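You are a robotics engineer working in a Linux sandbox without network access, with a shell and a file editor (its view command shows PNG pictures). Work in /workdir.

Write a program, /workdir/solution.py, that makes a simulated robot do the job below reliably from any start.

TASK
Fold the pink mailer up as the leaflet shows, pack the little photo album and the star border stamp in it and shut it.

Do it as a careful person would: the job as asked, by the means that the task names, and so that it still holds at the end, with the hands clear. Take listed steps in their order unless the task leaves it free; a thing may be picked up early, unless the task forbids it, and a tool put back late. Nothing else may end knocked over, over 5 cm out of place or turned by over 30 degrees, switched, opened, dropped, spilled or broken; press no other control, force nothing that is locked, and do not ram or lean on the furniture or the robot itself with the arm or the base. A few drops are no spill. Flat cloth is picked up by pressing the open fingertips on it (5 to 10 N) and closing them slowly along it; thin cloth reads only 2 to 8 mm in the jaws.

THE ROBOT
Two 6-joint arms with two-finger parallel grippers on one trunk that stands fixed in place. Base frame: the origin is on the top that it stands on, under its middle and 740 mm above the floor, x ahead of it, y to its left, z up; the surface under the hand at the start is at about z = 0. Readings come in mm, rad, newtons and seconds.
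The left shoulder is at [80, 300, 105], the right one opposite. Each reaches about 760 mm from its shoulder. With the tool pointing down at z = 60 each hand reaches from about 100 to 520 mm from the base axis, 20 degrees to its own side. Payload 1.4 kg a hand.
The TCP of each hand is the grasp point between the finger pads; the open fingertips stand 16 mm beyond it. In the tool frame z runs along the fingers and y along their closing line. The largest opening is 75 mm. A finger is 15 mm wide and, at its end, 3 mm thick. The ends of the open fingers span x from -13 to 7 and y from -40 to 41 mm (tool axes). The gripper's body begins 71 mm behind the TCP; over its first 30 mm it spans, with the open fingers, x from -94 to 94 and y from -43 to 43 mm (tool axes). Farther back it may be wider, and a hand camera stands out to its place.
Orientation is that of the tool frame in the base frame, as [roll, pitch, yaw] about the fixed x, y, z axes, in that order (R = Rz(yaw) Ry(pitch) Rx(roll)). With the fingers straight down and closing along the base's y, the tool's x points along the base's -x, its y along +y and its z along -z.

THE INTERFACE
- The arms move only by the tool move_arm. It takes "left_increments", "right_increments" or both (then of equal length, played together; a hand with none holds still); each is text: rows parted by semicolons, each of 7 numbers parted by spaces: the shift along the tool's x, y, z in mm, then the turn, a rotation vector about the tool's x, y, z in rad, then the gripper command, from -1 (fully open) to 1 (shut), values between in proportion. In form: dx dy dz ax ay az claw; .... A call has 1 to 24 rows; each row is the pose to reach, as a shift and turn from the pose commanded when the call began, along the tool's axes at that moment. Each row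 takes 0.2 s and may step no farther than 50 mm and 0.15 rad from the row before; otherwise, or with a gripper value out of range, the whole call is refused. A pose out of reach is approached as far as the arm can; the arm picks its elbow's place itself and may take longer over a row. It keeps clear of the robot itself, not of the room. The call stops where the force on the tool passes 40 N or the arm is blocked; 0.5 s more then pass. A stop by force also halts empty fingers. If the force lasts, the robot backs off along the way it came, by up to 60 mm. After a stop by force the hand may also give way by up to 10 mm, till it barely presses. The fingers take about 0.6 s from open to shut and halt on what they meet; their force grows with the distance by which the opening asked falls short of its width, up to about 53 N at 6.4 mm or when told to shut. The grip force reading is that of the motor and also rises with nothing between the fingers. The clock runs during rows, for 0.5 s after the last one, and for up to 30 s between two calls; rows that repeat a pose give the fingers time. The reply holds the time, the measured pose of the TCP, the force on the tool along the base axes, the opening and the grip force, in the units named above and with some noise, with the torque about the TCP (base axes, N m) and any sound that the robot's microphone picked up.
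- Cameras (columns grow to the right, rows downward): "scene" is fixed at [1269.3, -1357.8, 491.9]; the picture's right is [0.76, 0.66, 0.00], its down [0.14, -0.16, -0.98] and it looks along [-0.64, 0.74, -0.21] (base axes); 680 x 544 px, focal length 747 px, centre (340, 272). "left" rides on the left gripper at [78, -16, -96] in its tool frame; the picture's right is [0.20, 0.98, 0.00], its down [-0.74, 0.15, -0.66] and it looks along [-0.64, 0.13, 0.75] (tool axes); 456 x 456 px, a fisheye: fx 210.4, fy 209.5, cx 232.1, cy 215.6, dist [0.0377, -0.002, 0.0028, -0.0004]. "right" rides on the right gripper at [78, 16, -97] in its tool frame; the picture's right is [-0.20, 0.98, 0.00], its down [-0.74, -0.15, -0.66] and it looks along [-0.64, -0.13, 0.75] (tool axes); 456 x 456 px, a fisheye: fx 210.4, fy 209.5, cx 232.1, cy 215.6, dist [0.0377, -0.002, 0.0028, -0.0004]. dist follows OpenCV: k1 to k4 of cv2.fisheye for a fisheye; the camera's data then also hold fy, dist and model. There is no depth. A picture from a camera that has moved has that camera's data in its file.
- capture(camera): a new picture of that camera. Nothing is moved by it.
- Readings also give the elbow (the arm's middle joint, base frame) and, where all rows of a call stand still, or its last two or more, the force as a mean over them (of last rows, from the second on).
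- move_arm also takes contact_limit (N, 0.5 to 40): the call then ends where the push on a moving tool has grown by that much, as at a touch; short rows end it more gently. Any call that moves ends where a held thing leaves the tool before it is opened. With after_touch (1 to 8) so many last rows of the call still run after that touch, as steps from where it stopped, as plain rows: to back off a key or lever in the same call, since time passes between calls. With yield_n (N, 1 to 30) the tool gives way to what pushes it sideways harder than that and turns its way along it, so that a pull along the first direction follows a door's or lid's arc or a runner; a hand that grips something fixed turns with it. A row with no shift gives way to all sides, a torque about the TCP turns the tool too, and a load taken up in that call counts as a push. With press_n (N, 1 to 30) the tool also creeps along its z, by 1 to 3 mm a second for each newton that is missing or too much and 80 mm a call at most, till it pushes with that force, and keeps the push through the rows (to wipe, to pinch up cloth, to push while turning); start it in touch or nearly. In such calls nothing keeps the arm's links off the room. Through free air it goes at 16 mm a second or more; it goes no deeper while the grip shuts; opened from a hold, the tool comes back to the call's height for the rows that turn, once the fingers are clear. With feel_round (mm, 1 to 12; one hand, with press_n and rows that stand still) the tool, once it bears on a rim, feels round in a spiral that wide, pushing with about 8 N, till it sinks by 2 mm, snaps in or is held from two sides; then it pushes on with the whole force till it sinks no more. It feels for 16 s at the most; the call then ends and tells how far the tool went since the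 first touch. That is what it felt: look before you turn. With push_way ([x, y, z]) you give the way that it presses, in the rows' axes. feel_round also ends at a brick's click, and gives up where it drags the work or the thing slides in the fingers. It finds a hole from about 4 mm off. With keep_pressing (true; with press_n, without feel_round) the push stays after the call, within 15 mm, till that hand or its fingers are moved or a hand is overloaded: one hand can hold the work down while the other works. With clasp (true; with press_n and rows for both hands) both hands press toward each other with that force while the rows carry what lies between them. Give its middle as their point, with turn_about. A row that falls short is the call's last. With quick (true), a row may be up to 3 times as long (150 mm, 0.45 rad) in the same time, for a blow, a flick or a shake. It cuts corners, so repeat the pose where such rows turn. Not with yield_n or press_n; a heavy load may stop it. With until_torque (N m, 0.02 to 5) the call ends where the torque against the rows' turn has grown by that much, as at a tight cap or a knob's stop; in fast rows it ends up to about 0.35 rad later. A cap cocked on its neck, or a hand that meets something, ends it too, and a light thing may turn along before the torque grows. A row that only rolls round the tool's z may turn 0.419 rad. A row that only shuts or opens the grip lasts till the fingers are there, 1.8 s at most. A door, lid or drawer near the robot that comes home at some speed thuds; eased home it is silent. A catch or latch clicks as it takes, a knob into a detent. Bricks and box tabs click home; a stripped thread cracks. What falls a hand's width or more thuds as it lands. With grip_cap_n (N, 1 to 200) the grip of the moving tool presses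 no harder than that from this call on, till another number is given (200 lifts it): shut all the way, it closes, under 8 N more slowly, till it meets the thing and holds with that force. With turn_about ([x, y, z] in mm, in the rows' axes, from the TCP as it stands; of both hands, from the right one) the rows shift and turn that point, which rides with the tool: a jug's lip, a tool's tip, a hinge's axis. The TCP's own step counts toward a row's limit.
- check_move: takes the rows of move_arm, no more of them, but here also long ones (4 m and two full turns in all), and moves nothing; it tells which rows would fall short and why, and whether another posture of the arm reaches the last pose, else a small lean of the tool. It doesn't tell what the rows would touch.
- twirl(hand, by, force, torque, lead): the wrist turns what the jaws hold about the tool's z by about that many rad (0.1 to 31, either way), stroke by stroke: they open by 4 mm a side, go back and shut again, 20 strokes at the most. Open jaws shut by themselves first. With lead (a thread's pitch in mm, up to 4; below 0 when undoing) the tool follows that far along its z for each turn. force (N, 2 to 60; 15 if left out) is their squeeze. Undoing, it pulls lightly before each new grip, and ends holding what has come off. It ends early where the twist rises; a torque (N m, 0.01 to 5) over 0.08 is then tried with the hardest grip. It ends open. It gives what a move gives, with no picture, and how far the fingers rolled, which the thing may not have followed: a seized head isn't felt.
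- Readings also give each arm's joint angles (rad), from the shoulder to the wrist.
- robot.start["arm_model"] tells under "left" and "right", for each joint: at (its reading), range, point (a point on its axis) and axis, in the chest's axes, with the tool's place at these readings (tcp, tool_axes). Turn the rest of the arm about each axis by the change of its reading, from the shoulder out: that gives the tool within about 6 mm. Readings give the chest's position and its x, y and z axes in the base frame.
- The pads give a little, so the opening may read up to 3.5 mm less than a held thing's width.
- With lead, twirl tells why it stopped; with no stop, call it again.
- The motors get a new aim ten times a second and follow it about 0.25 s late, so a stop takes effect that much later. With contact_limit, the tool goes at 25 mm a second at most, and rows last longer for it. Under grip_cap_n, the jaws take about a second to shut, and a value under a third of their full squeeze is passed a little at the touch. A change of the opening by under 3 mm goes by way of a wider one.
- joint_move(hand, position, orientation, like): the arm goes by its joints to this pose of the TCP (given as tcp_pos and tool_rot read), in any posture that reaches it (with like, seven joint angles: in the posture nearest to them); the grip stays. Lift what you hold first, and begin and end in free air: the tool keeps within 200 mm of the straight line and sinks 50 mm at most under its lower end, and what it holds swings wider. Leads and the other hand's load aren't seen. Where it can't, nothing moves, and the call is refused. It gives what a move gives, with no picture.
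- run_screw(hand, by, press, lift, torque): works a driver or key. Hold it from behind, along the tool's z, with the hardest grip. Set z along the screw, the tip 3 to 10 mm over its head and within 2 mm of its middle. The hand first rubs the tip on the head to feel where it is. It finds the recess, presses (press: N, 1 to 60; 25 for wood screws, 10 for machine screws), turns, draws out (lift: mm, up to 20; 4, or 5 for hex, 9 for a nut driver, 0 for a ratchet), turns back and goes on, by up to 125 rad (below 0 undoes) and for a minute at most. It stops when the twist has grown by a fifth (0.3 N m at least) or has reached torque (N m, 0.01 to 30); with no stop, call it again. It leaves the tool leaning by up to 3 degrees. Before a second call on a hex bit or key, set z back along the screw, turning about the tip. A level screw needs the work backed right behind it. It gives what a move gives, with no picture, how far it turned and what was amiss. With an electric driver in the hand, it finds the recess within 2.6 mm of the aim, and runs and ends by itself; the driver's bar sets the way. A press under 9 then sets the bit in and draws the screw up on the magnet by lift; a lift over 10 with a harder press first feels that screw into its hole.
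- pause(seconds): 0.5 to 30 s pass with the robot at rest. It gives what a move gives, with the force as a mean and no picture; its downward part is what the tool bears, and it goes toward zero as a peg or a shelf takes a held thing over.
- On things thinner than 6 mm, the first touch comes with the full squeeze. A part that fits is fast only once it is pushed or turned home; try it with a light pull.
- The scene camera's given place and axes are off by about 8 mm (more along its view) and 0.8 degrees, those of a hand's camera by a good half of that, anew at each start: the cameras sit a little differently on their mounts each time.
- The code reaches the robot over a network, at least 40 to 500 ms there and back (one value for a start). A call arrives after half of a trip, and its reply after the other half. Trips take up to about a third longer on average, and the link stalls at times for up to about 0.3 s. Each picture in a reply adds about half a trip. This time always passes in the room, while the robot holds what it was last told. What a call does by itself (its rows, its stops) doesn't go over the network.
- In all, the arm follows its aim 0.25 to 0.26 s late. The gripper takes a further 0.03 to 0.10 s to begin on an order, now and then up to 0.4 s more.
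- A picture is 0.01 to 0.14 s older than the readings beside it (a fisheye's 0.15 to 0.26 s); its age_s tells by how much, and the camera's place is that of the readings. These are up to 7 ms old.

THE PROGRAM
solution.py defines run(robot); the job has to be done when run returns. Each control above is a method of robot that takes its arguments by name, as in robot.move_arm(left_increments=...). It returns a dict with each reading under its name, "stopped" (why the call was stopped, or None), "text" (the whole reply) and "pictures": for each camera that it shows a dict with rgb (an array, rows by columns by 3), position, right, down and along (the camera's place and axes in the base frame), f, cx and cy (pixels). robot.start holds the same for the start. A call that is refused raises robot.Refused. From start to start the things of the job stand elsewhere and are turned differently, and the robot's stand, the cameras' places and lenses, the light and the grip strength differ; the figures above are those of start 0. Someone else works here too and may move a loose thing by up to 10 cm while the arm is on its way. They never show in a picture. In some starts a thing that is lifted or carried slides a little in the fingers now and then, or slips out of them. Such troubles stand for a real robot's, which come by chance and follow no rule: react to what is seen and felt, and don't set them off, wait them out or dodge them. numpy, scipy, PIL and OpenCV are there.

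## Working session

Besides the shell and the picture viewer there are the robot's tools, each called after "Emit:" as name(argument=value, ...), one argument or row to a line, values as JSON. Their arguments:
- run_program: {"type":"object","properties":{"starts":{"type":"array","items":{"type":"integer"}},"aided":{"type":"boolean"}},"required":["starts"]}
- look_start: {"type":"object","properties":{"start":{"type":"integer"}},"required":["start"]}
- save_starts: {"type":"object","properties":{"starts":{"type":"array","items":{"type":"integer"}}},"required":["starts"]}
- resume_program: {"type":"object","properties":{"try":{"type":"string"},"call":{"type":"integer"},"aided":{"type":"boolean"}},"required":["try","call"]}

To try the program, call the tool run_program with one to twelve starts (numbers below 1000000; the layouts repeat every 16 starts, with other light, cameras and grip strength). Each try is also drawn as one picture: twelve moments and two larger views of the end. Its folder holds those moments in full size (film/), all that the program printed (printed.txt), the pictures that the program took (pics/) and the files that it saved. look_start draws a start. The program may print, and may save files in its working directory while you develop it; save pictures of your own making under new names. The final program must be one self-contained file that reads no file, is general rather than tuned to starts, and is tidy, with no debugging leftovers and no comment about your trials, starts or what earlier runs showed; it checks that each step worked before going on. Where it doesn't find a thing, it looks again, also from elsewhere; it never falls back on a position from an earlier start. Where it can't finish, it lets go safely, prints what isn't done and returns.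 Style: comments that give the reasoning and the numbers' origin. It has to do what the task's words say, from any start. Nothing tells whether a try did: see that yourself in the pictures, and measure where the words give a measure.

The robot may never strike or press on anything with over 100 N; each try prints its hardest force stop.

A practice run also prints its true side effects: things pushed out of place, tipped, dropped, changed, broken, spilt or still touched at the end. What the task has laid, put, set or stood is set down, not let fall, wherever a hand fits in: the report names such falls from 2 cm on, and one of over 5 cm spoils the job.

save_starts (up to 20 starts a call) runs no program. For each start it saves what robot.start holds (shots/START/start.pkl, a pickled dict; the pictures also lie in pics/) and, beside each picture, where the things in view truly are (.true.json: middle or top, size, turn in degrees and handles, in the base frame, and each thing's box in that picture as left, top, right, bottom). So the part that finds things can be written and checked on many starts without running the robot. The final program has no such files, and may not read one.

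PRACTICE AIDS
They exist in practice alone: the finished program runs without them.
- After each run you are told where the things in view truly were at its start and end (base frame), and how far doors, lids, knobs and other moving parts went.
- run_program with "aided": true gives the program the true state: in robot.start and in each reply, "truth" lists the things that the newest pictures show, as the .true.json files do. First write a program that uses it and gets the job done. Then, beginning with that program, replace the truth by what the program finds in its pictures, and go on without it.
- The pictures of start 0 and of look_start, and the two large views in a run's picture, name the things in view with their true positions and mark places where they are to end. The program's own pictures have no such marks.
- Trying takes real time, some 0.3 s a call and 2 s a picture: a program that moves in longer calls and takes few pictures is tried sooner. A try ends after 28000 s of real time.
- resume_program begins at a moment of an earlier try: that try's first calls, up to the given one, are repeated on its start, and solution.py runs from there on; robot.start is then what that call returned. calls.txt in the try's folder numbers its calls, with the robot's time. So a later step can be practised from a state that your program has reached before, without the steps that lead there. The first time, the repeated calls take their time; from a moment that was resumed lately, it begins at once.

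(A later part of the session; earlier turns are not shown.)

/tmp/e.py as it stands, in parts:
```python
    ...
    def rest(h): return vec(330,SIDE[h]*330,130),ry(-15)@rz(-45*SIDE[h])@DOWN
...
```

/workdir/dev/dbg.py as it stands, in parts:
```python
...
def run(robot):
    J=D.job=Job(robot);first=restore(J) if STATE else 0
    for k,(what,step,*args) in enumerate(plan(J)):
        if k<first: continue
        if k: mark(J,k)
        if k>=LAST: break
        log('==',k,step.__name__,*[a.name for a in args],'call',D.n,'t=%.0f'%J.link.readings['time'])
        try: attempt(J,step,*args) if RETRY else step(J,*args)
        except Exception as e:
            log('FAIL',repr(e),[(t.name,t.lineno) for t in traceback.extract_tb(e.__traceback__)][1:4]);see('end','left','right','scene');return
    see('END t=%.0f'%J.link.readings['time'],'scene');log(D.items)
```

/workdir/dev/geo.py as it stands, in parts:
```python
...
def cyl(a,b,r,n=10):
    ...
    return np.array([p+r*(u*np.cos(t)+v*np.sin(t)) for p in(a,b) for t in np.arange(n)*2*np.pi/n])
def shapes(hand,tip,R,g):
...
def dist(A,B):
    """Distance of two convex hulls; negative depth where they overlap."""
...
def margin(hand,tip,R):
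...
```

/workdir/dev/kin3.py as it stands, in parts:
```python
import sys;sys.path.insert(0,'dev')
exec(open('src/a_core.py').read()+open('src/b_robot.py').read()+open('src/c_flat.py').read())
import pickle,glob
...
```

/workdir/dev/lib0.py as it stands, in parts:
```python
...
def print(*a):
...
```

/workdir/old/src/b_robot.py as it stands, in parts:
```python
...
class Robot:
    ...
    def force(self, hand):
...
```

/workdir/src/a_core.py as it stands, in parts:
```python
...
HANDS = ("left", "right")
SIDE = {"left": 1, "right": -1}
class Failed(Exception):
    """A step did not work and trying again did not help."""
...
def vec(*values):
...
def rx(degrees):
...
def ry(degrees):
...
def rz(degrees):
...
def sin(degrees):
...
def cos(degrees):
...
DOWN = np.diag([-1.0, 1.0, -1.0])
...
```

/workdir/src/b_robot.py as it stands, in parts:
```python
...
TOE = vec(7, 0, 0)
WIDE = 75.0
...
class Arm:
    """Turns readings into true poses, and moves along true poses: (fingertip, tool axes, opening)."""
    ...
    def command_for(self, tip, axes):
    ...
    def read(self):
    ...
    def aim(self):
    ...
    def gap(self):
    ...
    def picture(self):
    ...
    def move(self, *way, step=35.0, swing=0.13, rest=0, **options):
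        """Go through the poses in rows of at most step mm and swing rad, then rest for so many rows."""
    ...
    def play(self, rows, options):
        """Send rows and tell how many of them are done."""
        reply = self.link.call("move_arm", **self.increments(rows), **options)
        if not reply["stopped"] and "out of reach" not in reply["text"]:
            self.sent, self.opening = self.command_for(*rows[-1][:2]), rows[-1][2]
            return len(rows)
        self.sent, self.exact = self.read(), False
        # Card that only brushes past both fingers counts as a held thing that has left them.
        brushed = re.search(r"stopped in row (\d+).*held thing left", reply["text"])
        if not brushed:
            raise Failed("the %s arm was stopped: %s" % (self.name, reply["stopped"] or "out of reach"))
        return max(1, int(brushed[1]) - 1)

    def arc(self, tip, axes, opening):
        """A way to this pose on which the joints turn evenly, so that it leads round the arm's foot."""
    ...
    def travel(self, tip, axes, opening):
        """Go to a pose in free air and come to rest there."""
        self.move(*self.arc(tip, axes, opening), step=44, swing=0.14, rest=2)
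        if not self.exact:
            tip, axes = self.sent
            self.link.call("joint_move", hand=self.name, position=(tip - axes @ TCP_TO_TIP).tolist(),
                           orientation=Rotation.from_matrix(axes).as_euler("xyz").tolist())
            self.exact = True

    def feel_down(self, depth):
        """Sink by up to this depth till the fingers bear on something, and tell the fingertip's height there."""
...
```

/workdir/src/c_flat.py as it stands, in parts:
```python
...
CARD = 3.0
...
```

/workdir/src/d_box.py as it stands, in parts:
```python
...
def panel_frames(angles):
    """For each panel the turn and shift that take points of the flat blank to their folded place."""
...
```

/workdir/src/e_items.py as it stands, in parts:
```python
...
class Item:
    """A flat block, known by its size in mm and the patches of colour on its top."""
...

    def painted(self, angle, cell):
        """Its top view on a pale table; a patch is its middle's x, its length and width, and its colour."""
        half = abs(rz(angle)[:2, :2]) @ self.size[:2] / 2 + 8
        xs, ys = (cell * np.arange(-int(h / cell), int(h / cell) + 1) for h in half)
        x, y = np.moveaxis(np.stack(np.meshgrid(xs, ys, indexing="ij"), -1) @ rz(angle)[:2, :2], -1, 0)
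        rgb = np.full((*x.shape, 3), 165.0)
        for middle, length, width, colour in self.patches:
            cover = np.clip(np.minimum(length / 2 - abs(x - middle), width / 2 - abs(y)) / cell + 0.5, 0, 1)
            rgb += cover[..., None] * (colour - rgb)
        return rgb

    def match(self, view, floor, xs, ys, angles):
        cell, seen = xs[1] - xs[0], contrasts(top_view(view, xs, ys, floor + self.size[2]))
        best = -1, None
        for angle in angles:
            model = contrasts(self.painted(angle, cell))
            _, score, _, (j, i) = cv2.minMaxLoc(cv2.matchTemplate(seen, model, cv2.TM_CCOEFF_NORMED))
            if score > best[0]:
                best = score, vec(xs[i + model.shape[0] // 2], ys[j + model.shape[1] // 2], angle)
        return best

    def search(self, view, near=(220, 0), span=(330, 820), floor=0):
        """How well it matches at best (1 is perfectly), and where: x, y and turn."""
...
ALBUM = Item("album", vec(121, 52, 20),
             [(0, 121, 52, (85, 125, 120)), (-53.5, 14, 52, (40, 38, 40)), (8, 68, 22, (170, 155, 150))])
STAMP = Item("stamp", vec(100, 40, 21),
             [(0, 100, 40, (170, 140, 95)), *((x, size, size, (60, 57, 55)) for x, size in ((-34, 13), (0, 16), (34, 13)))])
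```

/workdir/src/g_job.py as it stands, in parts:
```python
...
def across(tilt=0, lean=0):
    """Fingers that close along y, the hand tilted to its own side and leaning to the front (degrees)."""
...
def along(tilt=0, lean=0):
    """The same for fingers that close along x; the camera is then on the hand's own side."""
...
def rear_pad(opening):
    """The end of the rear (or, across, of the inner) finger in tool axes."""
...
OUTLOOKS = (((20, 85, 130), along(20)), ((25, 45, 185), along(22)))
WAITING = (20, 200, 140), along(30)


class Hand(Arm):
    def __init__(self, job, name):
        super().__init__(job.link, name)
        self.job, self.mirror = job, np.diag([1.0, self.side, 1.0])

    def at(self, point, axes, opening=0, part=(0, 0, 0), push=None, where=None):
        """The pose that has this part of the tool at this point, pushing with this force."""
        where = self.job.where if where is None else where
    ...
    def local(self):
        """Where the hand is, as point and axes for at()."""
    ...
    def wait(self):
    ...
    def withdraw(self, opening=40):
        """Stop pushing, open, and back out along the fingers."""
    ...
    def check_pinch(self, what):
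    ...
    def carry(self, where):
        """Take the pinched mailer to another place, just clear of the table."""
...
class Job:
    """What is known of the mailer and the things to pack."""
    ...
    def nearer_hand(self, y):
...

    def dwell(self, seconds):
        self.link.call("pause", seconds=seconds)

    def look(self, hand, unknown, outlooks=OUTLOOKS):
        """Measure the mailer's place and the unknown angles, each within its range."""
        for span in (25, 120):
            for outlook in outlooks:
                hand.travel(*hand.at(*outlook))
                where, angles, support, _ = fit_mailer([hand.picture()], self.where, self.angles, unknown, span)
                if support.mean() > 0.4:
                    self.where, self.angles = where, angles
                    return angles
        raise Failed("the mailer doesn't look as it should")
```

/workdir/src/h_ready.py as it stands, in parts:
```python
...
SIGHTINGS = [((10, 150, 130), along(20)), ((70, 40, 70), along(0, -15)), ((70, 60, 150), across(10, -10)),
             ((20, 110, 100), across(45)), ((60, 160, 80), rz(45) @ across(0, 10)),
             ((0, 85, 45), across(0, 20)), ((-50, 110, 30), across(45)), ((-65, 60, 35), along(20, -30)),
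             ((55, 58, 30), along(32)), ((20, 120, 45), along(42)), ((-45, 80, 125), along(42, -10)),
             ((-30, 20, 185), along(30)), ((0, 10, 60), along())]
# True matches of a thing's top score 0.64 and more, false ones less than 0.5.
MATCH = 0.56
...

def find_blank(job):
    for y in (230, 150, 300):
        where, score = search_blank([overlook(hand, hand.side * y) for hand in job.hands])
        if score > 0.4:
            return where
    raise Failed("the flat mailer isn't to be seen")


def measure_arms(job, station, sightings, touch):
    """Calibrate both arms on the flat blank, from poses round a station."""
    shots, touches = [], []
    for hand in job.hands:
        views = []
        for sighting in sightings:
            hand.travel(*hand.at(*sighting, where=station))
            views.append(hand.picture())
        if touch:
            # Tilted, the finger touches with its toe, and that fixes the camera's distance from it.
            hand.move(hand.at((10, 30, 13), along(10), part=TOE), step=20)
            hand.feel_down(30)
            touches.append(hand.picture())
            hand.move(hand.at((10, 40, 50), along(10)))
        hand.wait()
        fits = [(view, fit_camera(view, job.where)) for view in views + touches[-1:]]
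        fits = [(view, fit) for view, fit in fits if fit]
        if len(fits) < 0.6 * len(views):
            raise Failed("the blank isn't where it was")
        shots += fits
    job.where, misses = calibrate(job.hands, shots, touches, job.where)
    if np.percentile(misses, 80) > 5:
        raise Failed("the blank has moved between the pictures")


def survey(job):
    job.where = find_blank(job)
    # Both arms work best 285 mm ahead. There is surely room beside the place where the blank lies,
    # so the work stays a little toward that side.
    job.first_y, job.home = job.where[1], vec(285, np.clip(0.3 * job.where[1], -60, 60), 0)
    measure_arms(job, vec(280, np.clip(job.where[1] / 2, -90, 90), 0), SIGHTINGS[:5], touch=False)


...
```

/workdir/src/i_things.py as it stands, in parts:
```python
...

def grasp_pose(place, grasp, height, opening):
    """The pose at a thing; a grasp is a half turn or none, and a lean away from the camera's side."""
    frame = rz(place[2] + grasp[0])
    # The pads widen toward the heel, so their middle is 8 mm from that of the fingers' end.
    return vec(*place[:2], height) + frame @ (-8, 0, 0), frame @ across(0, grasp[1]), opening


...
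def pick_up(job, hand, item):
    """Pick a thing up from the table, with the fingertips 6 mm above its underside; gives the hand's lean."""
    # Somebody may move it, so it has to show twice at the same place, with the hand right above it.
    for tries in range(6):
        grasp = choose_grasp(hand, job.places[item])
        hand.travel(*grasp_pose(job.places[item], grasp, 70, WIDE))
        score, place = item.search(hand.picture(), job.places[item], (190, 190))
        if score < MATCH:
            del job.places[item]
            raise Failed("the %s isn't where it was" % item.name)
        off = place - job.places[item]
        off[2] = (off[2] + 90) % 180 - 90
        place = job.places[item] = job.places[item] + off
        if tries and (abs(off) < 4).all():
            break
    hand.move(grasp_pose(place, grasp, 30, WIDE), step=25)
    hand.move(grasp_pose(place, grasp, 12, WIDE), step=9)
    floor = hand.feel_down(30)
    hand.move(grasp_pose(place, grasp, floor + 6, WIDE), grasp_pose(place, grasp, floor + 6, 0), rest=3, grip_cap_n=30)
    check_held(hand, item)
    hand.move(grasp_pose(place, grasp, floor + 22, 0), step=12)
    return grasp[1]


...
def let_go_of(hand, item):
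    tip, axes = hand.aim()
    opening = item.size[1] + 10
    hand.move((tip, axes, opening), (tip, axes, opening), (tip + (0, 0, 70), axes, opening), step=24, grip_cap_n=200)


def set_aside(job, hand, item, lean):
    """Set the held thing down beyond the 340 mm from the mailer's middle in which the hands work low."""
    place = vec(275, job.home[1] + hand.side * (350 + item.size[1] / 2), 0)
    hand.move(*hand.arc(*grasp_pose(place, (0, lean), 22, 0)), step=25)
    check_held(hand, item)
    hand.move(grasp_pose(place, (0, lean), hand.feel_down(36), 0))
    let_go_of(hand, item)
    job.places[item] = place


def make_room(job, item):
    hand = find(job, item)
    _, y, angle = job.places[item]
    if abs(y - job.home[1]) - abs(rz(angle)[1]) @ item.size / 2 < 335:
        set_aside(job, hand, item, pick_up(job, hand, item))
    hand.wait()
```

```bash
cd /workdir && python3 - <<'E'
import re
def sub(f,a,b):
    s=open(f).read();assert a in s,(f,a);open(f,'w').write(s.replace(a,b))
s=open('src/h_ready.py').read()
s=s[:s.index('# True matches')]+'''

def find_blank(job):
    for y in (230, 150, 300):
        for hand in job.hands:
            hand.travel(*hand.at((300, y, 170), rz((y - 300) / 4) @ across(0, -10), where=BASE))
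        where, score = search_blank([hand.picture() for hand in job.hands])
        if score > 0.3:
            return where
    raise Failed("the flat mailer isn't to be seen")


def measure_arms(job, sightings, touch):
    """Calibrate both arms on the flat blank, from poses round the working place."""
    shots, touches = [], []
    for hand in job.hands:
        hand.other.wait()
        views = []
        for sighting in sightings:
            hand.travel(*hand.at(*sighting, where=job.home))
            views.append(hand.picture())
        if touch:
            # Tilted, the finger touches with its toe, and that fixes the camera's distance from it.
            hand.move(hand.at((10, 30, 13), along(10), part=TOE), step=20)
            hand.feel_down(30)
            touches.append(hand.picture())
            hand.move(hand.at((10, 40, 50), along(10)))
        fits = [(view, fit_camera(view, job.where) or fit_camera(view, search_blank([view])[0]))
                for view in views + touches[-1:]]
        fits = [(view, fit) for view, fit in fits if fit]
        if len(fits) < 0.6 * len(views):
            raise Failed("the blank's outline doesn't show")
        shots += fits
    hand.wait()
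    job.where, misses = calibrate(job.hands, shots, touches, job.where)
    if np.percentile(misses, 80) > 6:
        raise Failed("the pictures of the blank don't agree")


def survey(job):
    job.where = find_blank(job)
    # Both arms work best 285 mm ahead. There is surely room beside the place where the blank lies,
    # so the work stays a little toward that side.
    job.home = vec(285, np.clip(0.3 * job.where[1], -60, 60), 0)
    measure_arms(job, SIGHTINGS[:5], touch=False)


def slide_blank(job):
    """Slide the flat blank between the arms under a fingertip, which grips it a little better than the table does."""
    hand = job.nearer_hand(job.where[1])
    for _ in range(7):
        job.look(hand, {}, 60)
        # It stays 30 mm short of the working place, so that its front wall is on the table.
        off = job.home[:2] - (30, 0) - job.where[:2]
        if (abs(off) < 22).all():
            return
        hand.move(hand.at((-10, 0, 16), along()), step=25)
        point = vec(-10, 0, hand.feel_down(35) - 4)
        # The blank follows the finger for about three quarters of its way.
        hand.move(hand.at(point, along(), where=job.where + vec(*off / 0.85, 0)), step=15)
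        job.where = job.where + vec(*off, 0)
        hand.withdraw(0)
    raise Failed("the blank doesn't slide")


def settle(job):
    slide_blank(job)
    measure_arms(job, SIGHTINGS, touch=True)
'''
open('src/h_ready.py','w').write(s)
s=open('src/i_things.py').read()
s=s[:s.index('def find')]+'''# True matches of a thing's top score 0.59 and more, false ones less than 0.5.
MATCH = 0.54
# The fingertips' height over a held thing's underside; it keeps the gripper clear of the mailer's walls.
GRIP_HEIGHT = 8
# Poses in the base frame from which the camera looks inward, outward and ahead.
LOOKOUTS = (((300, 200, 140), along(20)), ((260, 215, 170), rz(80) @ DOWN), ((320, 290, 170), across(0, -5)))


def find(job, item):
    for lookout in LOOKOUTS:
        for hand in job.hands[::-1] if item is ALBUM else job.hands:
            hand.travel(*hand.at(*lookout, WIDE, where=BASE))
            score, place = item.search(hand.picture())
            if score > MATCH:
                job.places[item] = place
                return
    raise Failed("the %s isn't to be seen" % item.name)


def hand_for(job, item):
    if item not in job.places:
        find(job, item)
    return job.nearer_hand(job.places[item][1] - job.home[1])


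'''+s[s.index('def grasp_pose'):]
s=s.replace("with the fingertips 6 mm above its underside; gives","and tell").replace('floor + 6, WIDE), grasp_pose(place, grasp, floor + 6, 0), rest=3','height, WIDE), grasp_pose(place, grasp, height, 0), rest=3').replace("floor = hand.feel_down(30)","height = hand.feel_down(30) + GRIP_HEIGHT").replace("floor + 22","height + 15").replace("hand = find(job, item)","hand = hand_for(job, item)").replace("(0, lean), 22, 0)","(0, lean), 24, 0)")
s+='''

def pack(job, item, floor):
    """Lay a thing into the middle of the mailer, along its length, on what reaches up to this height."""
    hand = hand_for(job, item)
    hand.other.wait()
    job.look(hand, {})
    hand.wait()
    lean = pick_up(job, hand, item)
    if lean:
        set_aside(job, hand, item, lean)
        lean = pick_up(job, hand, item)
    axes = along(-lean)
    hand.move(*hand.arc(*hand.at((15, 205, 24), axes)), step=25)
    check_held(hand, item)
    job.look(hand.other, {}, outlooks=(WAITING, *OUTLOOKS))
    hand.other.wait()
    hand.move(hand.at((5, 185, 92), axes), hand.at((-2, 8, 92), axes), step=25, rest=2)
    check_held(hand, item)
    # It may have slid along the pads.
    score, place = item.search(hand.picture(), job.where, (110, 110), 92 - GRIP_HEIGHT)
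    y = 8 - hand.side * np.clip(job.inside(place)[1], -25, 25) * (score > MATCH)
    hand.move(hand.at((-2, y, 88), axes), hand.at((-2, y, floor + GRIP_HEIGHT + 6), axes), step=15)
    hand.move(hand.at((-2, y, hand.feel_down(20)), axes))
    let_go_of(hand, item)
    score, place = item.search(hand.picture(), job.where, (110, 110), floor)
    if score < MATCH or (abs(job.inside(place)[:2]) > (25, 20)).any():
        raise Failed("the %s doesn't lie in the mailer" % item.name)
    hand.move(hand.at((15, 60, 130), along(10), WIDE))
    hand.wait()
'''
s=s.replace("step=24, grip_cap_n=200)","\n              step=24, rest=2, grip_cap_n=200)").replace("opening), \n","opening),\n")
open('src/i_things.py','w').write(s)
sub('src/e_items.py','def painted(self, angle, cell):','def painted(self, angle, cell, ground):')
sub('src/e_items.py','Its top view on a pale table;','Its top view on a ground;')
sub('src/e_items.py','np.full((*x.shape, 3), 165.0)','np.full((*x.shape, 3), ground, float)')
sub('src/e_items.py','self.painted(angle, cell))','self.painted(angle, cell, (150, 85, 90) if floor else 165))')
sub('src/g_job.py','def look(self, hand, unknown, outlooks=OUTLOOKS):','def look(self, hand, unknown, doubt=25, outlooks=OUTLOOKS):')
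sub('src/g_job.py','for span in (25, 120):','for span in (doubt, 120):')
sub('src/g_job.py','WAITING = (20, 200, 140), along(30)\n','WAITING = (20, 200, 140), along(30)\nBASE = vec(0, 0, 0)\n')
sub('src/g_job.py','np.diag([1.0, self.side, 1.0])\n','np.diag([1.0, self.side, 1.0])\n        # Point and axes at which it pins the mailer to the table by the front wall, if it does.\n        self.hold = None\n')
sub('src/g_job.py','    def dwell','''    def inside(self, place):
        """A place in the mailer's frame."""
        return rz(-self.where[2]) @ (place - self.where)

    def dwell''')
sub('src/b_robot.py','''        self.move(*self.arc(tip, axes, opening), step=44, swing=0.14, rest=2)
''','''        if np.linalg.norm(tip - self.aim()[0]) > 1:
            self.move(*self.arc(tip, axes, opening), step=44, swing=0.14, rest=2)
''')
E
cat > src/j_walls.py <<'E'


# ---------------------------------------------------------------- front and back walls

# A crease that is held at an angle for 8 s keeps about 0.62 of what that angle is above 7 degrees.
# So a wall or an ear that is to stay at a right angle is folded to about 145 degrees first.
CREASING_TIME = 8
WALL = 62.0
FRONT_CREASE, BACK_CREASE = vec(56.5, 0, CARD / 2), vec(-56.5, 0, CARD / 2)


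def lift_front(job):
    """Lift the front wall's edge off the table: one finger pins the base, the other pad rolls the edge up."""
    # The hand leans back along the blank's x; the arm toward which that points does it more easily.
    hand = job.nearer_hand(-job.where[2])
    hand.other.wait()

    def pose(lean, z, opening):
        point = 49 - 5 * sin(lean), 40, z - 8 * sin(lean) ** 2
        return hand.at(point, along(0, -lean), opening, rear_pad(WIDE))

    # The edge slips off the pad at first, but each try leaves it higher for the next one.
    for _ in range(9):
        if job.look(hand, {"front": (0, 100)}, outlooks=(((45, 55, 90), along(10)), *OUTLOOKS))["front"] > 28:
            return
        # The lean of 2.5 degrees makes up for the card under the rear finger; 8 mm too low gives 20 N.
        hand.move(pose(-2.5, 70, WIDE), pose(-2.5, 9, WIDE), step=25)
        hand.move(pose(-2.5, -7, WIDE), step=8)
        hand.move(pose(-2.5, -7, 50), rest=1, grip_cap_n=14)
        hand.move(*[pose(lean, -7, 45) for lean in (10, 20, 30, 40, 50, 58)], swing=0.1)
        if hand.gap() > 48:
            job.dwell(CREASING_TIME)
        hand.move(pose(58, 11, WIDE), pose(46, 34, WIDE), pose(20, 80, WIDE), grip_cap_n=200)
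    raise Failed("the front wall doesn't come off the table")


def pinch_front(job, hand):
    """Shut the fingers on the front wall, which stands it upright; gives the hand's tilt."""
    # Beside a finished side wall the fingers have to keep above that wall.
    y, z, tilt = (42, 40, 42) if job.angles.get(("inner", hand.side), 0) > 60 else (58, 17, 32)
    first = min(90, job.look(hand, {"front": (20, 100)})["front"])
    z = max(z, 9 + WALL * (1 - sin(first)))

    def pose(angle, slack=0, above=0):
        # The wall's edge doesn't slide on the pad, so the hand rises with it.
        opening = min(WIDE, 4 + WALL * cos(angle) + slack)
        point = 54.5 - slack / 3, y + above / 3, z - WALL * (1 - sin(angle)) + above
        return hand.at(point, along(tilt), opening, rear_pad(opening))

    hand.move(pose(first, 24, 65), pose(first, 24), step=20)
    hand.move(*map(pose, np.linspace(first, 90, 10)), rest=2, grip_cap_n=25)
    hand.move((*pose(90)[:2], 0), rest=1, grip_cap_n=200)
    hand.check_pinch("the front wall")
    job.angles["front"] = 88
    return tilt


def release_front(hand):
    point, axes = hand.local()
    # The wall may spring outward.
    hand.move(hand.at(point, axes), hand.at(point + (12, 0, 2), axes, 64), hand.at(point + (12, 22, 70), axes, 64))
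    hand.hold = None


def start_back(job):
    """The back wall has no free edge, so it is held down and the base is swung over it by the front wall."""
    hand = job.nearer_hand(-job.where[2])
    other = hand.other
    other.wait()
    pinch_front(job, hand)
    # Farther ahead, the swinging hand keeps clear of the robot's mast.
    hand.carry(job.home + (45, 20 * hand.side, -3 * hand.side))
    job.look(other, {})
    point, axes = hand.local()

    def toe(point, push=None):
        return other.at(point, along(18, -30), 0, TOE, push)

    def swung(angle, inward=0, onward=0):
        # The hand leans much less than the base; the front wall's crease gives the rest.
        lean = ry(np.interp(angle, (0, 90, 145), (0, -12, -48)))
        crease = BACK_CREASE + ry(-angle) @ (FRONT_CREASE - BACK_CREASE)
        return hand.at(crease + lean @ (point - FRONT_CREASE), lean @ axes, push=ry(-angle) @ (-inward, 0, onward))

    other.move(toe((-88, 72, 70)), toe((-80, 72, 8)), step=30)
    other.move(toe((-80, 72, 1)), toe((-80, 72, 2), (3, 0, -14)), step=5)
    hand.move(*[swung(angle, 0, 2) for angle in range(0, 61, 10)], swung(70, 2, 2.5), swung(80, 4, 3), swung(95, 6, 3),
              step=15)
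    hand.check_pinch("the front wall")
    # From here on the base itself presses the crease to the table.
    other.move(toe((-84, 72, 8)), toe((-110, 95, 30)), toe((-115, 150, 60)), other.at((-100, 220, 155), along(15)))
    other.wait()
    hand.move(*[swung(angle, 5, 3) for angle in range(100, 131, 10)], swung(138, 3, 5), step=15)
    job.dwell(CREASING_TIME)
    hand.move(*map(swung, range(130, -1, -10)), step=20)
    hand.check_pinch("the front wall")
    hand.carry(job.home)
    release_front(hand)
    if job.look(hand, {"front": (20, 100), "back": (0, 100)})["back"] < 40:
        raise Failed("the back wall hasn't come up")


def behind_wing(hand, back, y=112):
    """The finger behind the lid's wing, with the back wall at this angle."""
    return hand.at(BACK_CREASE + ry(back - 90) @ (-6, y, 120), along(45, back - 90))


def nudge_back(job, hand, angle):
    """Push the back wall up by the lid. Up to the angle that it was creased for, it stays where it is put."""
    below = job.angles["back"] - 14
    hand.move(hand.at((0, 185, 135), along(40)), behind_wing(hand, below, 165), behind_wing(hand, below),
              behind_wing(hand, (below + angle) / 2), behind_wing(hand, angle), behind_wing(hand, 68), step=30)


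def crease_back(job):
    """Fold the back wall far over the base while the other hand holds a side down."""
    hand = job.nearer_hand(job.where[1])
    other = hand.other
    walls = {"front": (20, 100), "back": (30, 110)}
    hand.wait()
    job.look(other, walls)
    other.move(other.at((0, 185, 75), along(40), 60), other.at((0, 180, 8), along(40), 60, TOE), step=30)
    other.move(other.at((0, 180, 1), along(40), 60, TOE), other.at((0, 180, 2), along(40), 60, TOE, (0, 0, -10)), step=8)
    job.look(hand, walls)

    def pose(angle, force=0):
        inward = vec(sin(angle), 0, cos(angle))
        point = BACK_CREASE + (-48 * cos(angle), 50, 48 * sin(angle)) - 3.5 * inward
        return hand.at(point, along(27, np.interp(angle, (75, 110), (-48, -25))), 0, TOE, force * inward)

    nudge_back(job, hand, 100)
    hand.move(pose(60), *[pose(angle, 2) for angle in range(75, 136, 12)], step=15)
    # The ears meet the side panels at 135 degrees, so the last ten take more force.
    hand.move(pose(150, 6), pose(155, 10), pose(157, 14), step=6)
    job.dwell(1.5 * CREASING_TIME)
    hand.move(*map(pose, range(135, 59, -15)), behind_wing(hand, 60), behind_wing(hand, 70, 165), step=20)
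    other.move(other.at((0, 180, 8), along(40), 60, TOE), other.at((0, 185, 85), along(40), 60))
    other.wait()
    hand.wait()
    if job.look(hand, walls)["back"] < 77:
        raise Failed("the back wall doesn't stay up")
E
cat > src/k_sides.py <<'E'


# ---------------------------------------------------------------- the side walls

def pin_front(job, hand):
    """Hold the mailer on the table by its front wall. At 88 degrees it lets the ears and inner walls pass."""
    if not hand.hold:
        hand.other.wait()
        axes = along(pinch_front(job, hand), 2)
        hand.hold = hand.local()[0], axes
        hand.move(hand.at(hand.hold[0] - (0, 0, 2), axes, push=(0, 0, -8)), step=8)


def ear_pose(hand, end, angle):
    """The finger against the outside of the front (end 1) or back (end -1) ear."""
    if end > 0:
        radius, clear, z, axes = 38, 3 + 4 * abs(cos(angle)), 32, along(42)
    else:
        # Under the lid's wing the hand has to be flat and low.
        beyond = np.clip((angle - 90) / 65, 0, 1)
        radius, clear, z, axes = 38 + 4 * beyond, 3 + 8 * abs(cos(angle)), 16 - 2 * beyond, rz(15 * beyond) @ across(45)
    x, y, _ = rz(angle) @ (clear, radius, 0) + (FRONT_CREASE[0], 85, 0)
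    return hand.at((end * x, y, z), axes)


def fold_ears(job, hand):
    pin_front(job, hand.other)
    ears = {("front ear", hand.side): (-30, 120), ("back ear", hand.side): (-30, 120)}
    ways_in = ([((0, 190, 150), along(42)), ((79, 117, 100), along(42))],
               [((0, 160, 100), along(42)), ((-30, 155, 40), across(45)), ((-84, 148, 16), across(45)),
                ((-84, 128, 16), across(45))])
    job.look(hand, ears)
    for ear, end, way_in in zip(ears, (1, -1), ways_in):
        if job.angles[ear] < 65:
            hand.move(*[hand.at(*pose) for pose in way_in], step=30)
            hand.move(*[ear_pose(hand, end, angle) for angle in range(-25, 156, 12)], step=20)
            job.dwell(CREASING_TIME)
            way_out = [ear_pose(hand, end, angle) for angle in (130, 100, 70)]
            hand.move(*way_out, (hand.at((0, 150, 80), DOWN)[0], way_out[-1][1], 0))
    hand.wait()
    job.look(hand, ears)
    if min(job.angles[ear] for ear in ears) < 65:
        raise Failed("an ear doesn't stay in")


def raise_side(job, hand):
    """Tip the mailer so that a finger gets under the side's end, and stand that side up against the ears."""
    other, axes = hand.other, across(52)
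    point, upright = other.local()[0], other.hold[1]
    hand.move(hand.at((10, 240, 50), axes), hand.at((10, 240, 9), axes), step=30)
    # It tips about the far edge of whatever lies on the table on the holding hand's side.
    edge = vec(0, 90 if job.angles.get(("inner", other.side), 0) > 60 else 220, 0)
    other.move(other.at(edge + rx(-6) @ (point - edge) + (0, 0, 6), rx(-6) @ upright), step=15)
    hand.move(hand.at((10, 203, 9), axes), step=15)
    other.move(other.at(point, upright), other.at(point, upright, push=(0, 0, -10)), step=15)
    for angles in (range(10, 91, 10), ()):
        # The mailer is where the hand that holds it has come to.
        job.where = job.where + (other.pose()[0] - other.at(point, upright)[0]) * (1, 1, 0)
        hand.move(*[hand.at(vec(0, 88.2, CARD / 2) + rx(angle) @ (0, 112, -4), axes) for angle in angles], step=20)


def roll_over(hand):
    """Lead the inner wall over the ears and down with the inner finger; the outer one backs the outer wall."""
    def pose(angle):
        radius, tilt = np.interp(angle, (0, 90, 135), (48, 45, 36)), np.interp(angle, (0, 90, 135), (52, 15, 0))
        point = vec(-4, 88 - 6.6 * angle / 180, 65) + rx(angle) @ (0, 2, radius)
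        opening = max(0, np.interp(angle, (0, 60, 115, 150), (90, 106, 104, 94)) - point[1])
        # Leaning to the front keeps the camera off the lid.
        return hand.at(point, across(tilt, np.interp(angle, (0, 70), (0, 20))), opening, rear_pad(opening))

    hand.move(*map(pose, range(15, 136, 15)), step=10, swing=0.1)


def latch(job, hand):
    """Pinch the two walls together, then roll the wrist inward, which draws the tabs down into their slots."""
    def pose(tilt, opening):
        return hand.at((2, 90.5, 63), across(-tilt, 20), opening, (0, opening / 2, -26.6))

    clicks = job.link.clicks
    hand.move(pose(8, 40), pose(9, 27), step=10, swing=0.1, rest=2)
    for most in (11, 14, 14):
        hand.move(pose(9, 21), pose(6, 16), pose(3, 12), pose(0, 8), pose(-1, 4), rest=2, grip_cap_n=200)
        hand.move(*[(*pose(tilt, 10 + 0.45 * tilt)[:2], 0) for tilt in np.linspace(0, most, 4)], rest=2, grip_cap_n=15)
        hand.move(pose(6, 26), pose(-4, 26), rest=1, grip_cap_n=200)
        if job.link.clicks >= clicks + 2:
            return
    raise Failed("the tabs haven't clicked")


def fold_side(job, hand):
    pin_front(job, hand.other)
    if job.look(hand, {"back": (60, 100)})["back"] < 85:
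        nudge_back(job, hand, 95)
        hand.move(behind_wing(hand, 70, 165))
    hand.wait()
    raise_side(job, hand)
    roll_over(hand)
    latch(job, hand)
    # A press on the wall's top squares it.
    axes = across(0, 10)
    hand.move(hand.at((18, 84, 85), axes, 26), hand.at((18, 84, 85), axes), hand.at((18, 84, 72), axes, 0, TOE))
    hand.move(hand.at((18, 84, 66), axes, 0, TOE, (0, 0, -16)), step=4, rest=3)
    hand.move(hand.at((18, 84, 72), axes, 0, TOE), hand.at((45, 110, 110), axes))
    hand.wait()
    release_front(hand.other)
    hand.other.wait()
    job.angles.update({(name, hand.side): 90 for name in ("front ear", "back ear", "outer", "top", "inner")})
    if job.look(hand, {"front": (60, 100), "back": (60, 100)})["front"] < 75:
        raise Failed("the side wall doesn't hold the front wall")
E
cat > src/l_lid.py <<'E'


# ---------------------------------------------------------------- the lid

FLAP_CREASE = -229.0
WINGS = ("wing", 1), ("wing", -1)


def on_panel_at(name, point, angles):
    """Where a point of the flat blank is, and how its panel is turned, at these angles."""
    axes, origin = panel_frames(angles)[name]
    return axes @ point + origin, axes


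def flap_pose(job, hand, y, tilt, angle, opening=0, back=0):
    point, axes = on_panel_at("flap", (FLAP_CREASE - 22, y, CARD / 2), {**job.angles, "flap": angle})
    return hand.at(point, axes @ along(tilt, -90), opening, (0, 0, back))


def pinch_flap(job, hand, y, tilt):
    angle = job.look(hand, {"lid": (-15, 25), "flap": (-20, 70)})["flap"]
    hand.move(hand.at((10, 140, 235), along(40), 40), flap_pose(job, hand, y, tilt, angle, 40, 85),
              flap_pose(job, hand, y, tilt, angle, 40), flap_pose(job, hand, y, tilt, angle), step=30, rest=2)
    hand.check_pinch("the flap")


def fold_wing(job, hand):
    """Sweep a wing flat against the standing lid, which the other hand holds by the flap."""
    wing = "wing", hand.side
    hand.wait()
    pinch_flap(job, hand.other, 35, 40)

    def pose(angle):
        point, _ = on_panel_at(("wing", 1), (-183, 120.2, -3 - 3 * abs(sin(angle))), {**job.angles, ("wing", 1): angle})
        return hand.at(point, along(45, np.interp(angle, (45, 160), (-14, 20))))

    hand.move(hand.at((0, 190, 150), along(45, -14)), hand.at((-90, 165, 140), along(45, -14)), pose(-22), step=30)
    hand.move(*map(pose, range(-10, 171, 15)), step=20)
    job.dwell(CREASING_TIME)
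    hand.move(*map(pose, (140, 110, 80)), hand.at((0, 170, 140), along(45)))
    hand.other.withdraw()
    hand.other.move(hand.other.at((10, 140, 235), along(40), 40))
    hand.other.wait()
    if job.look(hand, {wing: (0, 130)})[wing] < 85:
        raise Failed("the wing doesn't stay folded")


def bend_flap(job, hand):
    """Turn the mailer a little, so that the wrist can lean far enough forward, and give the flap its first bend."""
    other = hand.other
    other.wait()
    pinch_flap(job, hand, -10, 48)
    hand.carry(vec(260, job.home[1], 15 * hand.side))
    job.look(other, {}, outlooks=(((30, 150, 130), along(30)), WAITING))
    other.move(other.at((0, 140, 110), across(35)), other.at((0, 85, 74), across(35)), step=30)
    other.move(other.at((0, 85, 66), across(35)), other.at((0, 85, 67), across(35), push=(0, 0, -10)), step=4)
    hand.move(*[flap_pose(job, hand, -10, 48, angle) for angle in np.linspace(job.angles["flap"], 85, 7)], swing=0.08)
    job.dwell(CREASING_TIME / 2)
    hand.move(*[flap_pose(job, hand, -10, 48, *rest) for rest in ((65,), (47,), (45, 40), (45, 40, 85))])


def shut_lid(job):
    """Bring the lid down with the flap held in between two fingers, so that it passes inside the front wall."""
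    hand = job.nearer_hand(job.where[1])
    bend_flap(job, hand)

    def astride(lid, flap, on_lid=40, on_flap=42, above=0):
        """The fingers on the lid and on the flap, at these distances from the crease between them."""
        angles = {"back": 88, "lid": lid, "flap": flap}
        rear, _ = on_panel_at("lid", (FLAP_CREASE + on_lid, 0, 0), angles)
        front, _ = on_panel_at("flap", (FLAP_CREASE - on_flap, 0, 0), angles)
        span = np.linalg.norm(front - rear)
        lean = np.clip(np.degrees(np.arcsin((rear - front)[2] / span)), -35, 32)
        return hand.at(front + ry(lean) @ (0, 0, above), along(35, lean), span, TOE - rear_pad(span))

    def on_top(lid, push=None):
        point, _ = on_panel_at("lid", (FLAP_CREASE + 22, 0, 0), {"back": 90, "lid": lid})
        return hand.at(point, along(30, -12), 40, TOE + rear_pad(40), push)

    hand.move(astride(-2, 45, 30, 45, 35), astride(-2, 45, 30, 45, 3), step=30)
    hand.move(*[astride(0, flap, 35, 44) for flap in (60, 75, 90, 105, 120, 135)], step=12)
    job.dwell(CREASING_TIME / 2)
    hand.move(*[astride(lid, 132) for lid in (10, 20, 30, 40, 50, 58)], step=12)
    hand.move(astride(66, 122, 40, 38), astride(75, 108, 34, 24), step=8)
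    hand.move(on_top(80), on_top(90), step=6)
    hand.move(on_top(92, (0, 0, -6)), step=4, rest=5)
    hand.move(on_top(90), on_top(75), hand.at((25, 60, 130), along(25), 40), step=15)
    hand.other.withdraw(0)
    hand.other.wait()
    job.angles.update(lid=95, flap=85)
    angles = job.look(hand, {"lid": (30, 100), "flap": (0, 110)})
    if angles["back"] + angles["lid"] < 174 or angles["flap"] < 50:
        raise Failed("the lid isn't shut")
    hand.wait()
E
cat > src/w_run.py <<'E'


# ---------------------------------------------------------------- the job

def plan(job):
    """The steps in the leaflet's order."""
    return [("find the mailer", survey),
            ("clear the album out of the way", make_room, ALBUM),
            ("clear the stamp out of the way", make_room, STAMP),
            ("lay the blank ready", settle),
            ("fold the front wall up", lift_front),
            ("fold the back wall up", start_back),
            ("crease the back wall", crease_back),
            ("fold the left ears in", fold_ears, job.left),
            ("fold and lock the left wall", fold_side, job.left),
            ("fold the right ears in", fold_ears, job.right),
            ("fold and lock the right wall", fold_side, job.right),
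            ("pack the album", pack, ALBUM, CARD),
            ("pack the stamp", pack, STAMP, CARD + ALBUM.size[2]),
            ("fold the right wing", fold_wing, job.right),
            ("fold the left wing", fold_wing, job.left),
            ("shut the lid", shut_lid)]
E
sed -i 's/\*\[a.name for a in args\]/*[getattr(a,"name","") for a in args]/' dev/dbg.py
cat > dev/dry.py <<'E'
"""Dry run against an ideal robot: usage dry.py blank_y yaw ; prints joint margins and clearances per move."""
import os,sys
exec(open('/workdir/dev/geo.py').read())
YB,YAW=float(sys.argv[1]),float(sys.argv[2]);ONLY=sys.argv[3:] 
class Fake:
    Refused=ZeroDivisionError
    start={h+k:v for h in HANDS for k,v in(('_tcp_pos',[398,298*SIDE[h],130]),('_tool_rot',[3.14,0,3.14]),('_opening',75),('_contact_force',[0,0,0]))}
    def __getattr__(s,k): return lambda **a:{'text':'every row is in reach'}
J=Job(Fake())
Arm.read=lambda s:s.sent
Arm.gap=lambda s:max(2.6,s.opening)
Arm.picture=lambda s:None
def feel(s,d): p,R=s.aim();s.sent=(p-(0,0,10),R);return p[2]-10
Arm.feel_down=feel
search_blank=lambda v:(vec(250,YB,YAW),1)
fit_camera=lambda v,w:1
calibrate=lambda a,s,t,w:(w,[0])
check_held=lambda h,i:0
Item.search=lambda s,v,near=None,*a:(1,vec(250,YB+(330 if s is STAMP else -380),30) if near is None else vec(*near))
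CNT={}
def fit_mailer(v,w,a,u,span):
    a=dict(a);CNT[STEP]=n=CNT.get(STEP,0)+1;f=STEP[1].__name__
    for k in u:
        if k=='front': a[k]=0 if f=='lift_front' and n==1 else 37 if f in('lift_front','start_back') else 84 if a.get(('inner',1)) else 53
        elif k=='back': a[k]=65 if f=='start_back' or f=='crease_back' and n<3 else 86 if a.get(('inner',1)) else 82
        elif k in('lid','flap'): a[k]=a.get(k,0)
        else: a[k]=95 if k[0]=='wing' else 86 if n>2 else 0
    return w,a,np.ones(3),0
def play(s,rows,options):
    J.link.clicks+=2;worst=near=low=mast=own=(999,);wide=0
    for i,(tip,R,g) in enumerate(rows):
        s.sent=s.command_for(tip,R);s.opening=g;h=s.name
        if ONLY and STEP[1].__name__ not in ONLY: continue
        worst=min(worst,(*margin(h,tip,R),i))
        if i%2 and i<len(rows)-1: continue
        S={a.name:shapes(a.name,*a.aim(),a.opening) for a in J.hands}
        near=min(near,min((round(dist(u,v)),a,b,i) for a,u in S['left'].items() for b,v in S['right'].items()))
        low=min(low,min((round(v[:,2].min()),a,i) for a,v in S[h].items() if a[:3]!='fin'))
        mast=min(mast,min((round(dist(v,m)),a,i) for a,v in S[h].items() if a not in('upper','fore','j4') for m in(S[h]['upper'],cyl((60,300*SIDE[h],0),(60,300*SIDE[h],130),45),cyl((-10,0,0),(-10,0,85),55,16),cyl((-10,0,80),(-110,0,500),20))))
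        wide=max(wide,max(v[:,1].max() for v in S[h].values()))
    o=['J%d %.0f @%d'%(worst[1],worst[0],worst[2])] if worst[0]<6 else []
    if near[0]<22: o.append('arms %s'%(near,))
    if low[0]<8: o.append('table %s'%(low,))
    if mast[0]<28: o.append('mast %s'%(mast,))
    if wide>YB+570: o.append('wall %.0f'%wide)
    f=sys._getframe()
    while f.f_code.co_name in('play','travel','move','wait','look','withdraw','carry'): f=f.f_back
    if o: print(' ',STEP[1].__name__,s.name[0],f.f_code.co_name,f.f_lineno,*o,'/%d'%len(rows))
    return 24
Arm.play=play
print('== blank',YB,YAW)
for STEP in plan(J): STEP[1](J,*STEP[2:])
E
(python3 dev/dry.py 0 -22 > /tmp/d1 2>&1; python3 dev/dry.py 240 38 >/tmp/d3 2>&1) & python3 dev/dry.py -200 10 > /tmp/d2 2>&1;  python3 dev/dry.py 240 -17 >/tmp/d4 2>&1; wait; cat /tmp/d[1-4]
```

```text
== blank 0.0 -22.0
  lift_front l lift_front 27 J4 6 @2 /6
  crease_back r nudge_back 111 mast (0, 'cam', 10) /24
  crease_back r crease_back 136 mast (27, 'cam', 14) /17
  fold_side l latch 80 J4 2 @2 /5
  fold_side l latch 82 J4 2 @0 /7
  fold_side l latch 83 J4 1 @3 /6
  fold_side l latch 84 J4 3 @0 /5
  fold_side l fold_side 101 J4 5 @1 /5
  fold_side l fold_side 103 J4 -2 @2 /3
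  fold_side l fold_side 104 J4 2 @0 /22
  fold_side r latch 80 J4 4 @2 /5
  fold_side r latch 82 J4 4 @0 /7
  fold_side r latch 83 J4 3 @3 /6
  fold_side r latch 84 J4 4 @0 /5
  fold_side r fold_side 103 J4 -1 @2 /3
  fold_side r fold_side 104 J4 2 @0 /22
  pack r pack 124 arms (16, 'arm-1', 'j5', 2) /6
  pack r let_go_of 82 arms (18, 'arm-1', 'j5', 6) /9
  fold_wing l pinch_flap 22 J4 1 @3 /15
  fold_wing l fold_wing 42 J4 1 @2 /3
  fold_wing l fold_wing 43 J4 4 @0 /6
  fold_wing r pinch_flap 22 J4 2 @3 /15
  fold_wing r fold_wing 42 J4 2 @2 /3
  fold_wing r fold_wing 43 J4 5 @0 /6
  shut_lid l pinch_flap 22 J4 1 @3 /16
== blank -200.0 10.0
  survey r measure_arms 28 J4 4 @15 /20
  survey r measure_arms 45 J4 5 @23 /24
  survey r measure_arms 45 J4 4 @1 /4
  make_room r find 16 J4 5 @0 /6
  make_room r make_room 101 J4 4 @3 /6
  settle r slide_blank 63 J4 3 @1 /4
  settle r slide_blank 73 arms (-1, 'body', 'j5', 4) /5
  settle r measure_arms 28 J4 4 @3 /6
  settle l measure_arms 31 J4 2 @5 /8
  settle l measure_arms 31 wall 378 /6
  settle l measure_arms 31 arms (21, 'j5', 'arm+1', 6) /8
  settle r measure_arms 31 mast (21, 'cam', 8) /20
  settle r measure_arms 45 J4 4 @4 /7
  start_back l start_back 91 wall 384 /10
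  start_back r start_back 93 mast (2, 'cam', 8) /9
  start_back r start_back 95 mast (16, 'cam', 0) /24
  crease_back r crease_back 120 J4 4 @2 /5
  crease_back r nudge_back 111 J6 -39 @8 mast (-43, 'cam', 10) /24
  crease_back r crease_back 132 mast (27, 'cam', 2) /16
  crease_back r crease_back 136 J4 -1 @16 mast (12, 'cam', 12) /17
  crease_back r crease_back 139 J4 4 @0 /6
  fold_side l nudge_back 111 wall 481 /18
  fold_side l fold_side 94 wall 479 /2
  fold_side l fold_side 95 wall 447 /7
  fold_side l roll_over 71 J4 3 @14 /15
  fold_side l latch 80 J4 -5 @2 /5
  fold_side l latch 82 J4 -4 @0 /7
  fold_side l latch 83 J4 -6 @3 /6
  fold_side l latch 84 J4 -2 @1 /5
  fold_side l fold_side 101 J4 0 @1 /5
  fold_side l fold_side 102 J4 4 @0 /10
  fold_side l fold_side 103 J4 -7 @2 /3
  fold_side l fold_side 104 J4 3 @0 /20
  fold_side r fold_side 106 J4 4 @4 /7
  fold_ears r fold_ears 35 J4 -4 @3 /8
  fold_ears r fold_ears 35 mast (-12, 'cam', 16) /17
  fold_ears r fold_ears 36 mast (-2, 'cam', 0) /16
  fold_ears r fold_ears 40 J4 4 @13 /16
  fold_side r fold_side 95 J4 4 @2 /5
  fold_side r raise_side 50 J4 3 @4 /15
  fold_side r fold_side 103 J4 1 @2 /3
  fold_side r fold_side 104 J4 2 @0 /24
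  pack r pack 109 J4 4 @3 /6
  pack r pick_up 55 J4 5 @0 /13
  pack r pack 119 arms (21, 'arm+1', 'j5', 10) /13
  pack r pack 124 arms (15, 'arm-1', 'j5', 2) /6
  pack r let_go_of 82 arms (17, 'arm+1', 'j5', 6) /9
  pack r pack 131 J4 4 @5 /8
  pack r pack 117 J4 5 @0 /3
  pack r pack 118 J4 4 @0 /3
  pack l pack 119 J4 2 @10 /13
  pack l pack 124 J4 3 @0 /5
  pack l let_go_of 82 J4 0 @5 /8
  fold_wing r fold_wing 37 J4 -2 @6 /9
  fold_wing r fold_wing 40 J4 4 @7 /8
  fold_wing r fold_wing 44 J4 5 @0 /7
  fold_wing r pinch_flap 22 J4 -9 @3 /15
  fold_wing l fold_wing 37 wall 455 /9
  fold_wing l fold_wing 38 wall 442 /13
  fold_wing l fold_wing 40 wall 371 /8
  fold_wing r fold_wing 41 J4 1 @5 /6
  fold_wing r fold_wing 42 J4 -9 @2 /3
  fold_wing r fold_wing 43 J4 1 @0 /6
  shut_lid r pinch_flap 22 J4 -9 @3 /16
  shut_lid r bend_flap 57 J4 4 @0 /1
  shut_lid r bend_flap 59 J4 -2 @10 /11
  shut_lid r shut_lid 94 J4 4 @4 /7
== blank 240.0 38.0
  survey l measure_arms 28 J4 5 @23 /24
  survey l measure_arms 28 J4 4 @1 /4
  make_room l find 16 J4 5 @0 /6
  make_room l make_room 101 J4 4 @3 /6
  settle l slide_blank 63 J4 5 @0 /8
  settle l slide_blank 71 arms (17, 'j5', 'arm-1', 14) /15
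  settle l slide_blank 73 arms (-5, 'j5', 'body', 4) /5
  settle l measure_arms 31 mast (23, 'cam', 8) /20
  settle l measure_arms 28 J4 4 @7 /10
  settle r measure_arms 31 J4 2 @5 /8
  settle r measure_arms 31 arms (20, 'arm+1', 'j5', 6) /8
  lift_front r lift_front 24 J4 5 @9 /12
  lift_front r lift_front 27 J0 -99 @2 arms (5, 'body', 'j5', 2) /6
  lift_front r lift_front 28 J4 4 @0 /2
  lift_front r lift_front 24 J4 5 @4 /7
  start_back r pinch_front 41 J4 2 @1 /4
  start_back r pinch_front 50 J4 3 @0 /9
  start_back l start_back 91 J4 0 @9 mast (20, 'cam', 4) /10
  start_back l start_back 92 J4 3 @0 /5
  crease_back l nudge_back 111 J6 -39 @8 mast (-42, 'cam', 10) /24
  crease_back l crease_back 132 mast (26, 'cam', 0) /16
  crease_back l crease_back 136 J4 -1 @16 mast (11, 'cam', 12) /17
  crease_back l crease_back 139 J4 4 @0 /6
  fold_ears l pin_front 8 J4 4 @2 /5
  fold_ears l fold_ears 35 J4 -2 @3 /8
  fold_ears l fold_ears 35 mast (-1, 'cam', 16) /17
  fold_ears l fold_ears 36 mast (9, 'cam', 0) /16
  fold_ears l fold_ears 40 J4 4 @15 /18
  fold_side l nudge_back 111 J6 -3 @7 mast (26, 'body', 8) /18
  fold_side l fold_side 94 J4 -1 @1 /2
  fold_side l fold_side 95 J4 4 @0 /6
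  fold_side l raise_side 50 J4 3 @3 /15
  fold_side l latch 83 J4 6 @3 /6
  fold_side l fold_side 103 J4 1 @2 /3
  fold_side l fold_side 104 J4 2 @0 /24
  fold_side r roll_over 71 J4 5 @14 /15
  fold_side r latch 80 J4 -2 @2 /5
  fold_side r latch 82 J4 -2 @0 /7
  fold_side r latch 83 J4 -3 @3 /6
  fold_side r latch 84 J4 1 @1 /5
  fold_side r fold_side 101 J4 3 @1 /5
  fold_side r fold_side 102 J4 6 @0 /10
  fold_side r fold_side 103 J4 -5 @2 /3
  fold_side r fold_side 104 J4 3 @0 /20
  fold_side l fold_side 106 J4 4 @6 /9
  pack l pack 117 J4 4 @0 /3
  pack l pack 118 J4 4 @0 /3
  pack r pack 119 J4 -0 @10 /13
  pack r pack 124 J4 1 @0 arms (20, 'arm-1', 'j5', 2) /6
  pack r let_go_of 82 J4 4 @6 arms (21, 'arm-1', 'j5', 6) /9
  pack l pack 109 J4 4 @3 /6
  pack l pick_up 55 J4 5 @0 /23
  pack l pack 124 arms (21, 'j5', 'arm+1', 2) /5
  pack l pack 131 J4 4 @5 /8
  fold_wing l pinch_flap 22 J4 -10 @3 /15
  fold_wing l fold_wing 41 J4 -0 @5 /6
  fold_wing l fold_wing 42 J4 -10 @2 /3
  fold_wing l fold_wing 43 J4 1 @0 /6
  fold_wing l fold_wing 37 J4 -5 @6 /9
  fold_wing l fold_wing 40 J4 2 @7 /8
  fold_wing l fold_wing 44 J4 4 @0 /7
  shut_lid l pinch_flap 22 J4 -10 @3 /16
  shut_lid l bend_flap 57 J4 4 @0 /1
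  shut_lid l bend_flap 59 J4 -2 @10 /11
  shut_lid l shut_lid 94 J4 4 @4 /7
== blank 240.0 -17.0
  survey l measure_arms 28 J4 5 @23 /24
  survey l measure_arms 28 J4 4 @1 /4
  make_room l find 16 J4 5 @0 /6
  make_room l make_room 101 J4 4 @3 /6
  settle l slide_blank 63 J4 -2 @2 /5
  settle l slide_blank 68 J6 6 @0 /7
  settle l slide_blank 73 arms (-5, 'j5', 'body', 4) /5
  settle l measure_arms 31 mast (23, 'cam', 8) /20
  settle l measure_arms 28 J4 4 @4 /7
  settle r measure_arms 31 J4 2 @5 /8
  settle r measure_arms 31 arms (20, 'arm+1', 'j5', 6) /8
  start_back l start_back 93 mast (1, 'cam', 8) /9
  start_back l start_back 95 mast (15, 'cam', 0) /24
  crease_back l crease_back 120 J4 4 @2 /5
  crease_back l nudge_back 111 J6 -39 @8 mast (-42, 'cam', 10) /24
  crease_back l crease_back 132 mast (26, 'cam', 0) /16
  crease_back l crease_back 136 J4 -1 @16 mast (11, 'cam', 12) /17
  crease_back l crease_back 139 J4 4 @0 /6
  fold_ears l pin_front 8 J4 4 @2 /5
  fold_ears l fold_ears 35 J4 -2 @3 /8
  fold_ears l fold_ears 35 mast (-1, 'cam', 16) /17
  fold_ears l fold_ears 36 mast (9, 'cam', 0) /16
  fold_ears l fold_ears 40 J4 4 @15 /18
  fold_side l nudge_back 111 J6 -3 @7 mast (26, 'body', 8) /18
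  fold_side l fold_side 94 J4 -1 @1 /2
  fold_side l fold_side 95 J4 4 @0 /6
  fold_side l raise_side 50 J4 3 @3 /15
  fold_side l latch 83 J4 6 @3 /6
  fold_side l fold_side 103 J4 1 @2 /3
  fold_side l fold_side 104 J4 2 @0 /24
  fold_side r roll_over 71 J4 5 @14 /15
  fold_side r latch 80 J4 -2 @2 /5
  fold_side r latch 82 J4 -2 @0 /7
  fold_side r latch 83 J4 -3 @3 /6
  fold_side r latch 84 J4 1 @1 /5
  fold_side r fold_side 101 J4 3 @1 /5
  fold_side r fold_side 102 J4 6 @0 /10
  fold_side r fold_side 103 J4 -5 @2 /3
  fold_side r fold_side 104 J4 3 @0 /20
  fold_side l fold_side 106 J4 4 @6 /9
  pack l pack 117 J4 4 @0 /3
  pack l pack 118 J4 4 @0 /3
  pack r pack 119 J4 -0 @10 /13
  pack r pack 124 J4 1 @0 arms (20, 'arm-1', 'j5', 2) /6
  pack r let_go_of 82 J4 4 @6 arms (21, 'arm-1', 'j5', 6) /9
  pack l pack 109 J4 4 @3 /6
  pack l pick_up 55 J4 5 @0 /23
  pack l pack 124 arms (21, 'j5', 'arm+1', 2) /5
  pack l pack 131 J4 4 @5 /8
  fold_wing l pinch_flap 22 J4 -10 @3 /15
  fold_wing l fold_wing 41 J4 -0 @5 /6
  fold_wing l fold_wing 42 J4 -10 @2 /3
  fold_wing l fold_wing 43 J4 1 @0 /6
  fold_wing l fold_wing 37 J4 -5 @6 /9
  fold_wing l fold_wing 40 J4 2 @7 /8
  fold_wing l fold_wing 44 J4 4 @0 /7
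  shut_lid l pinch_flap 22 J4 -10 @3 /16
  shut_lid l bend_flap 57 J4 4 @0 /1
  shut_lid l bend_flap 59 J4 -2 @10 /11
  shut_lid l shut_lid 94 J4 4 @4 /7
```

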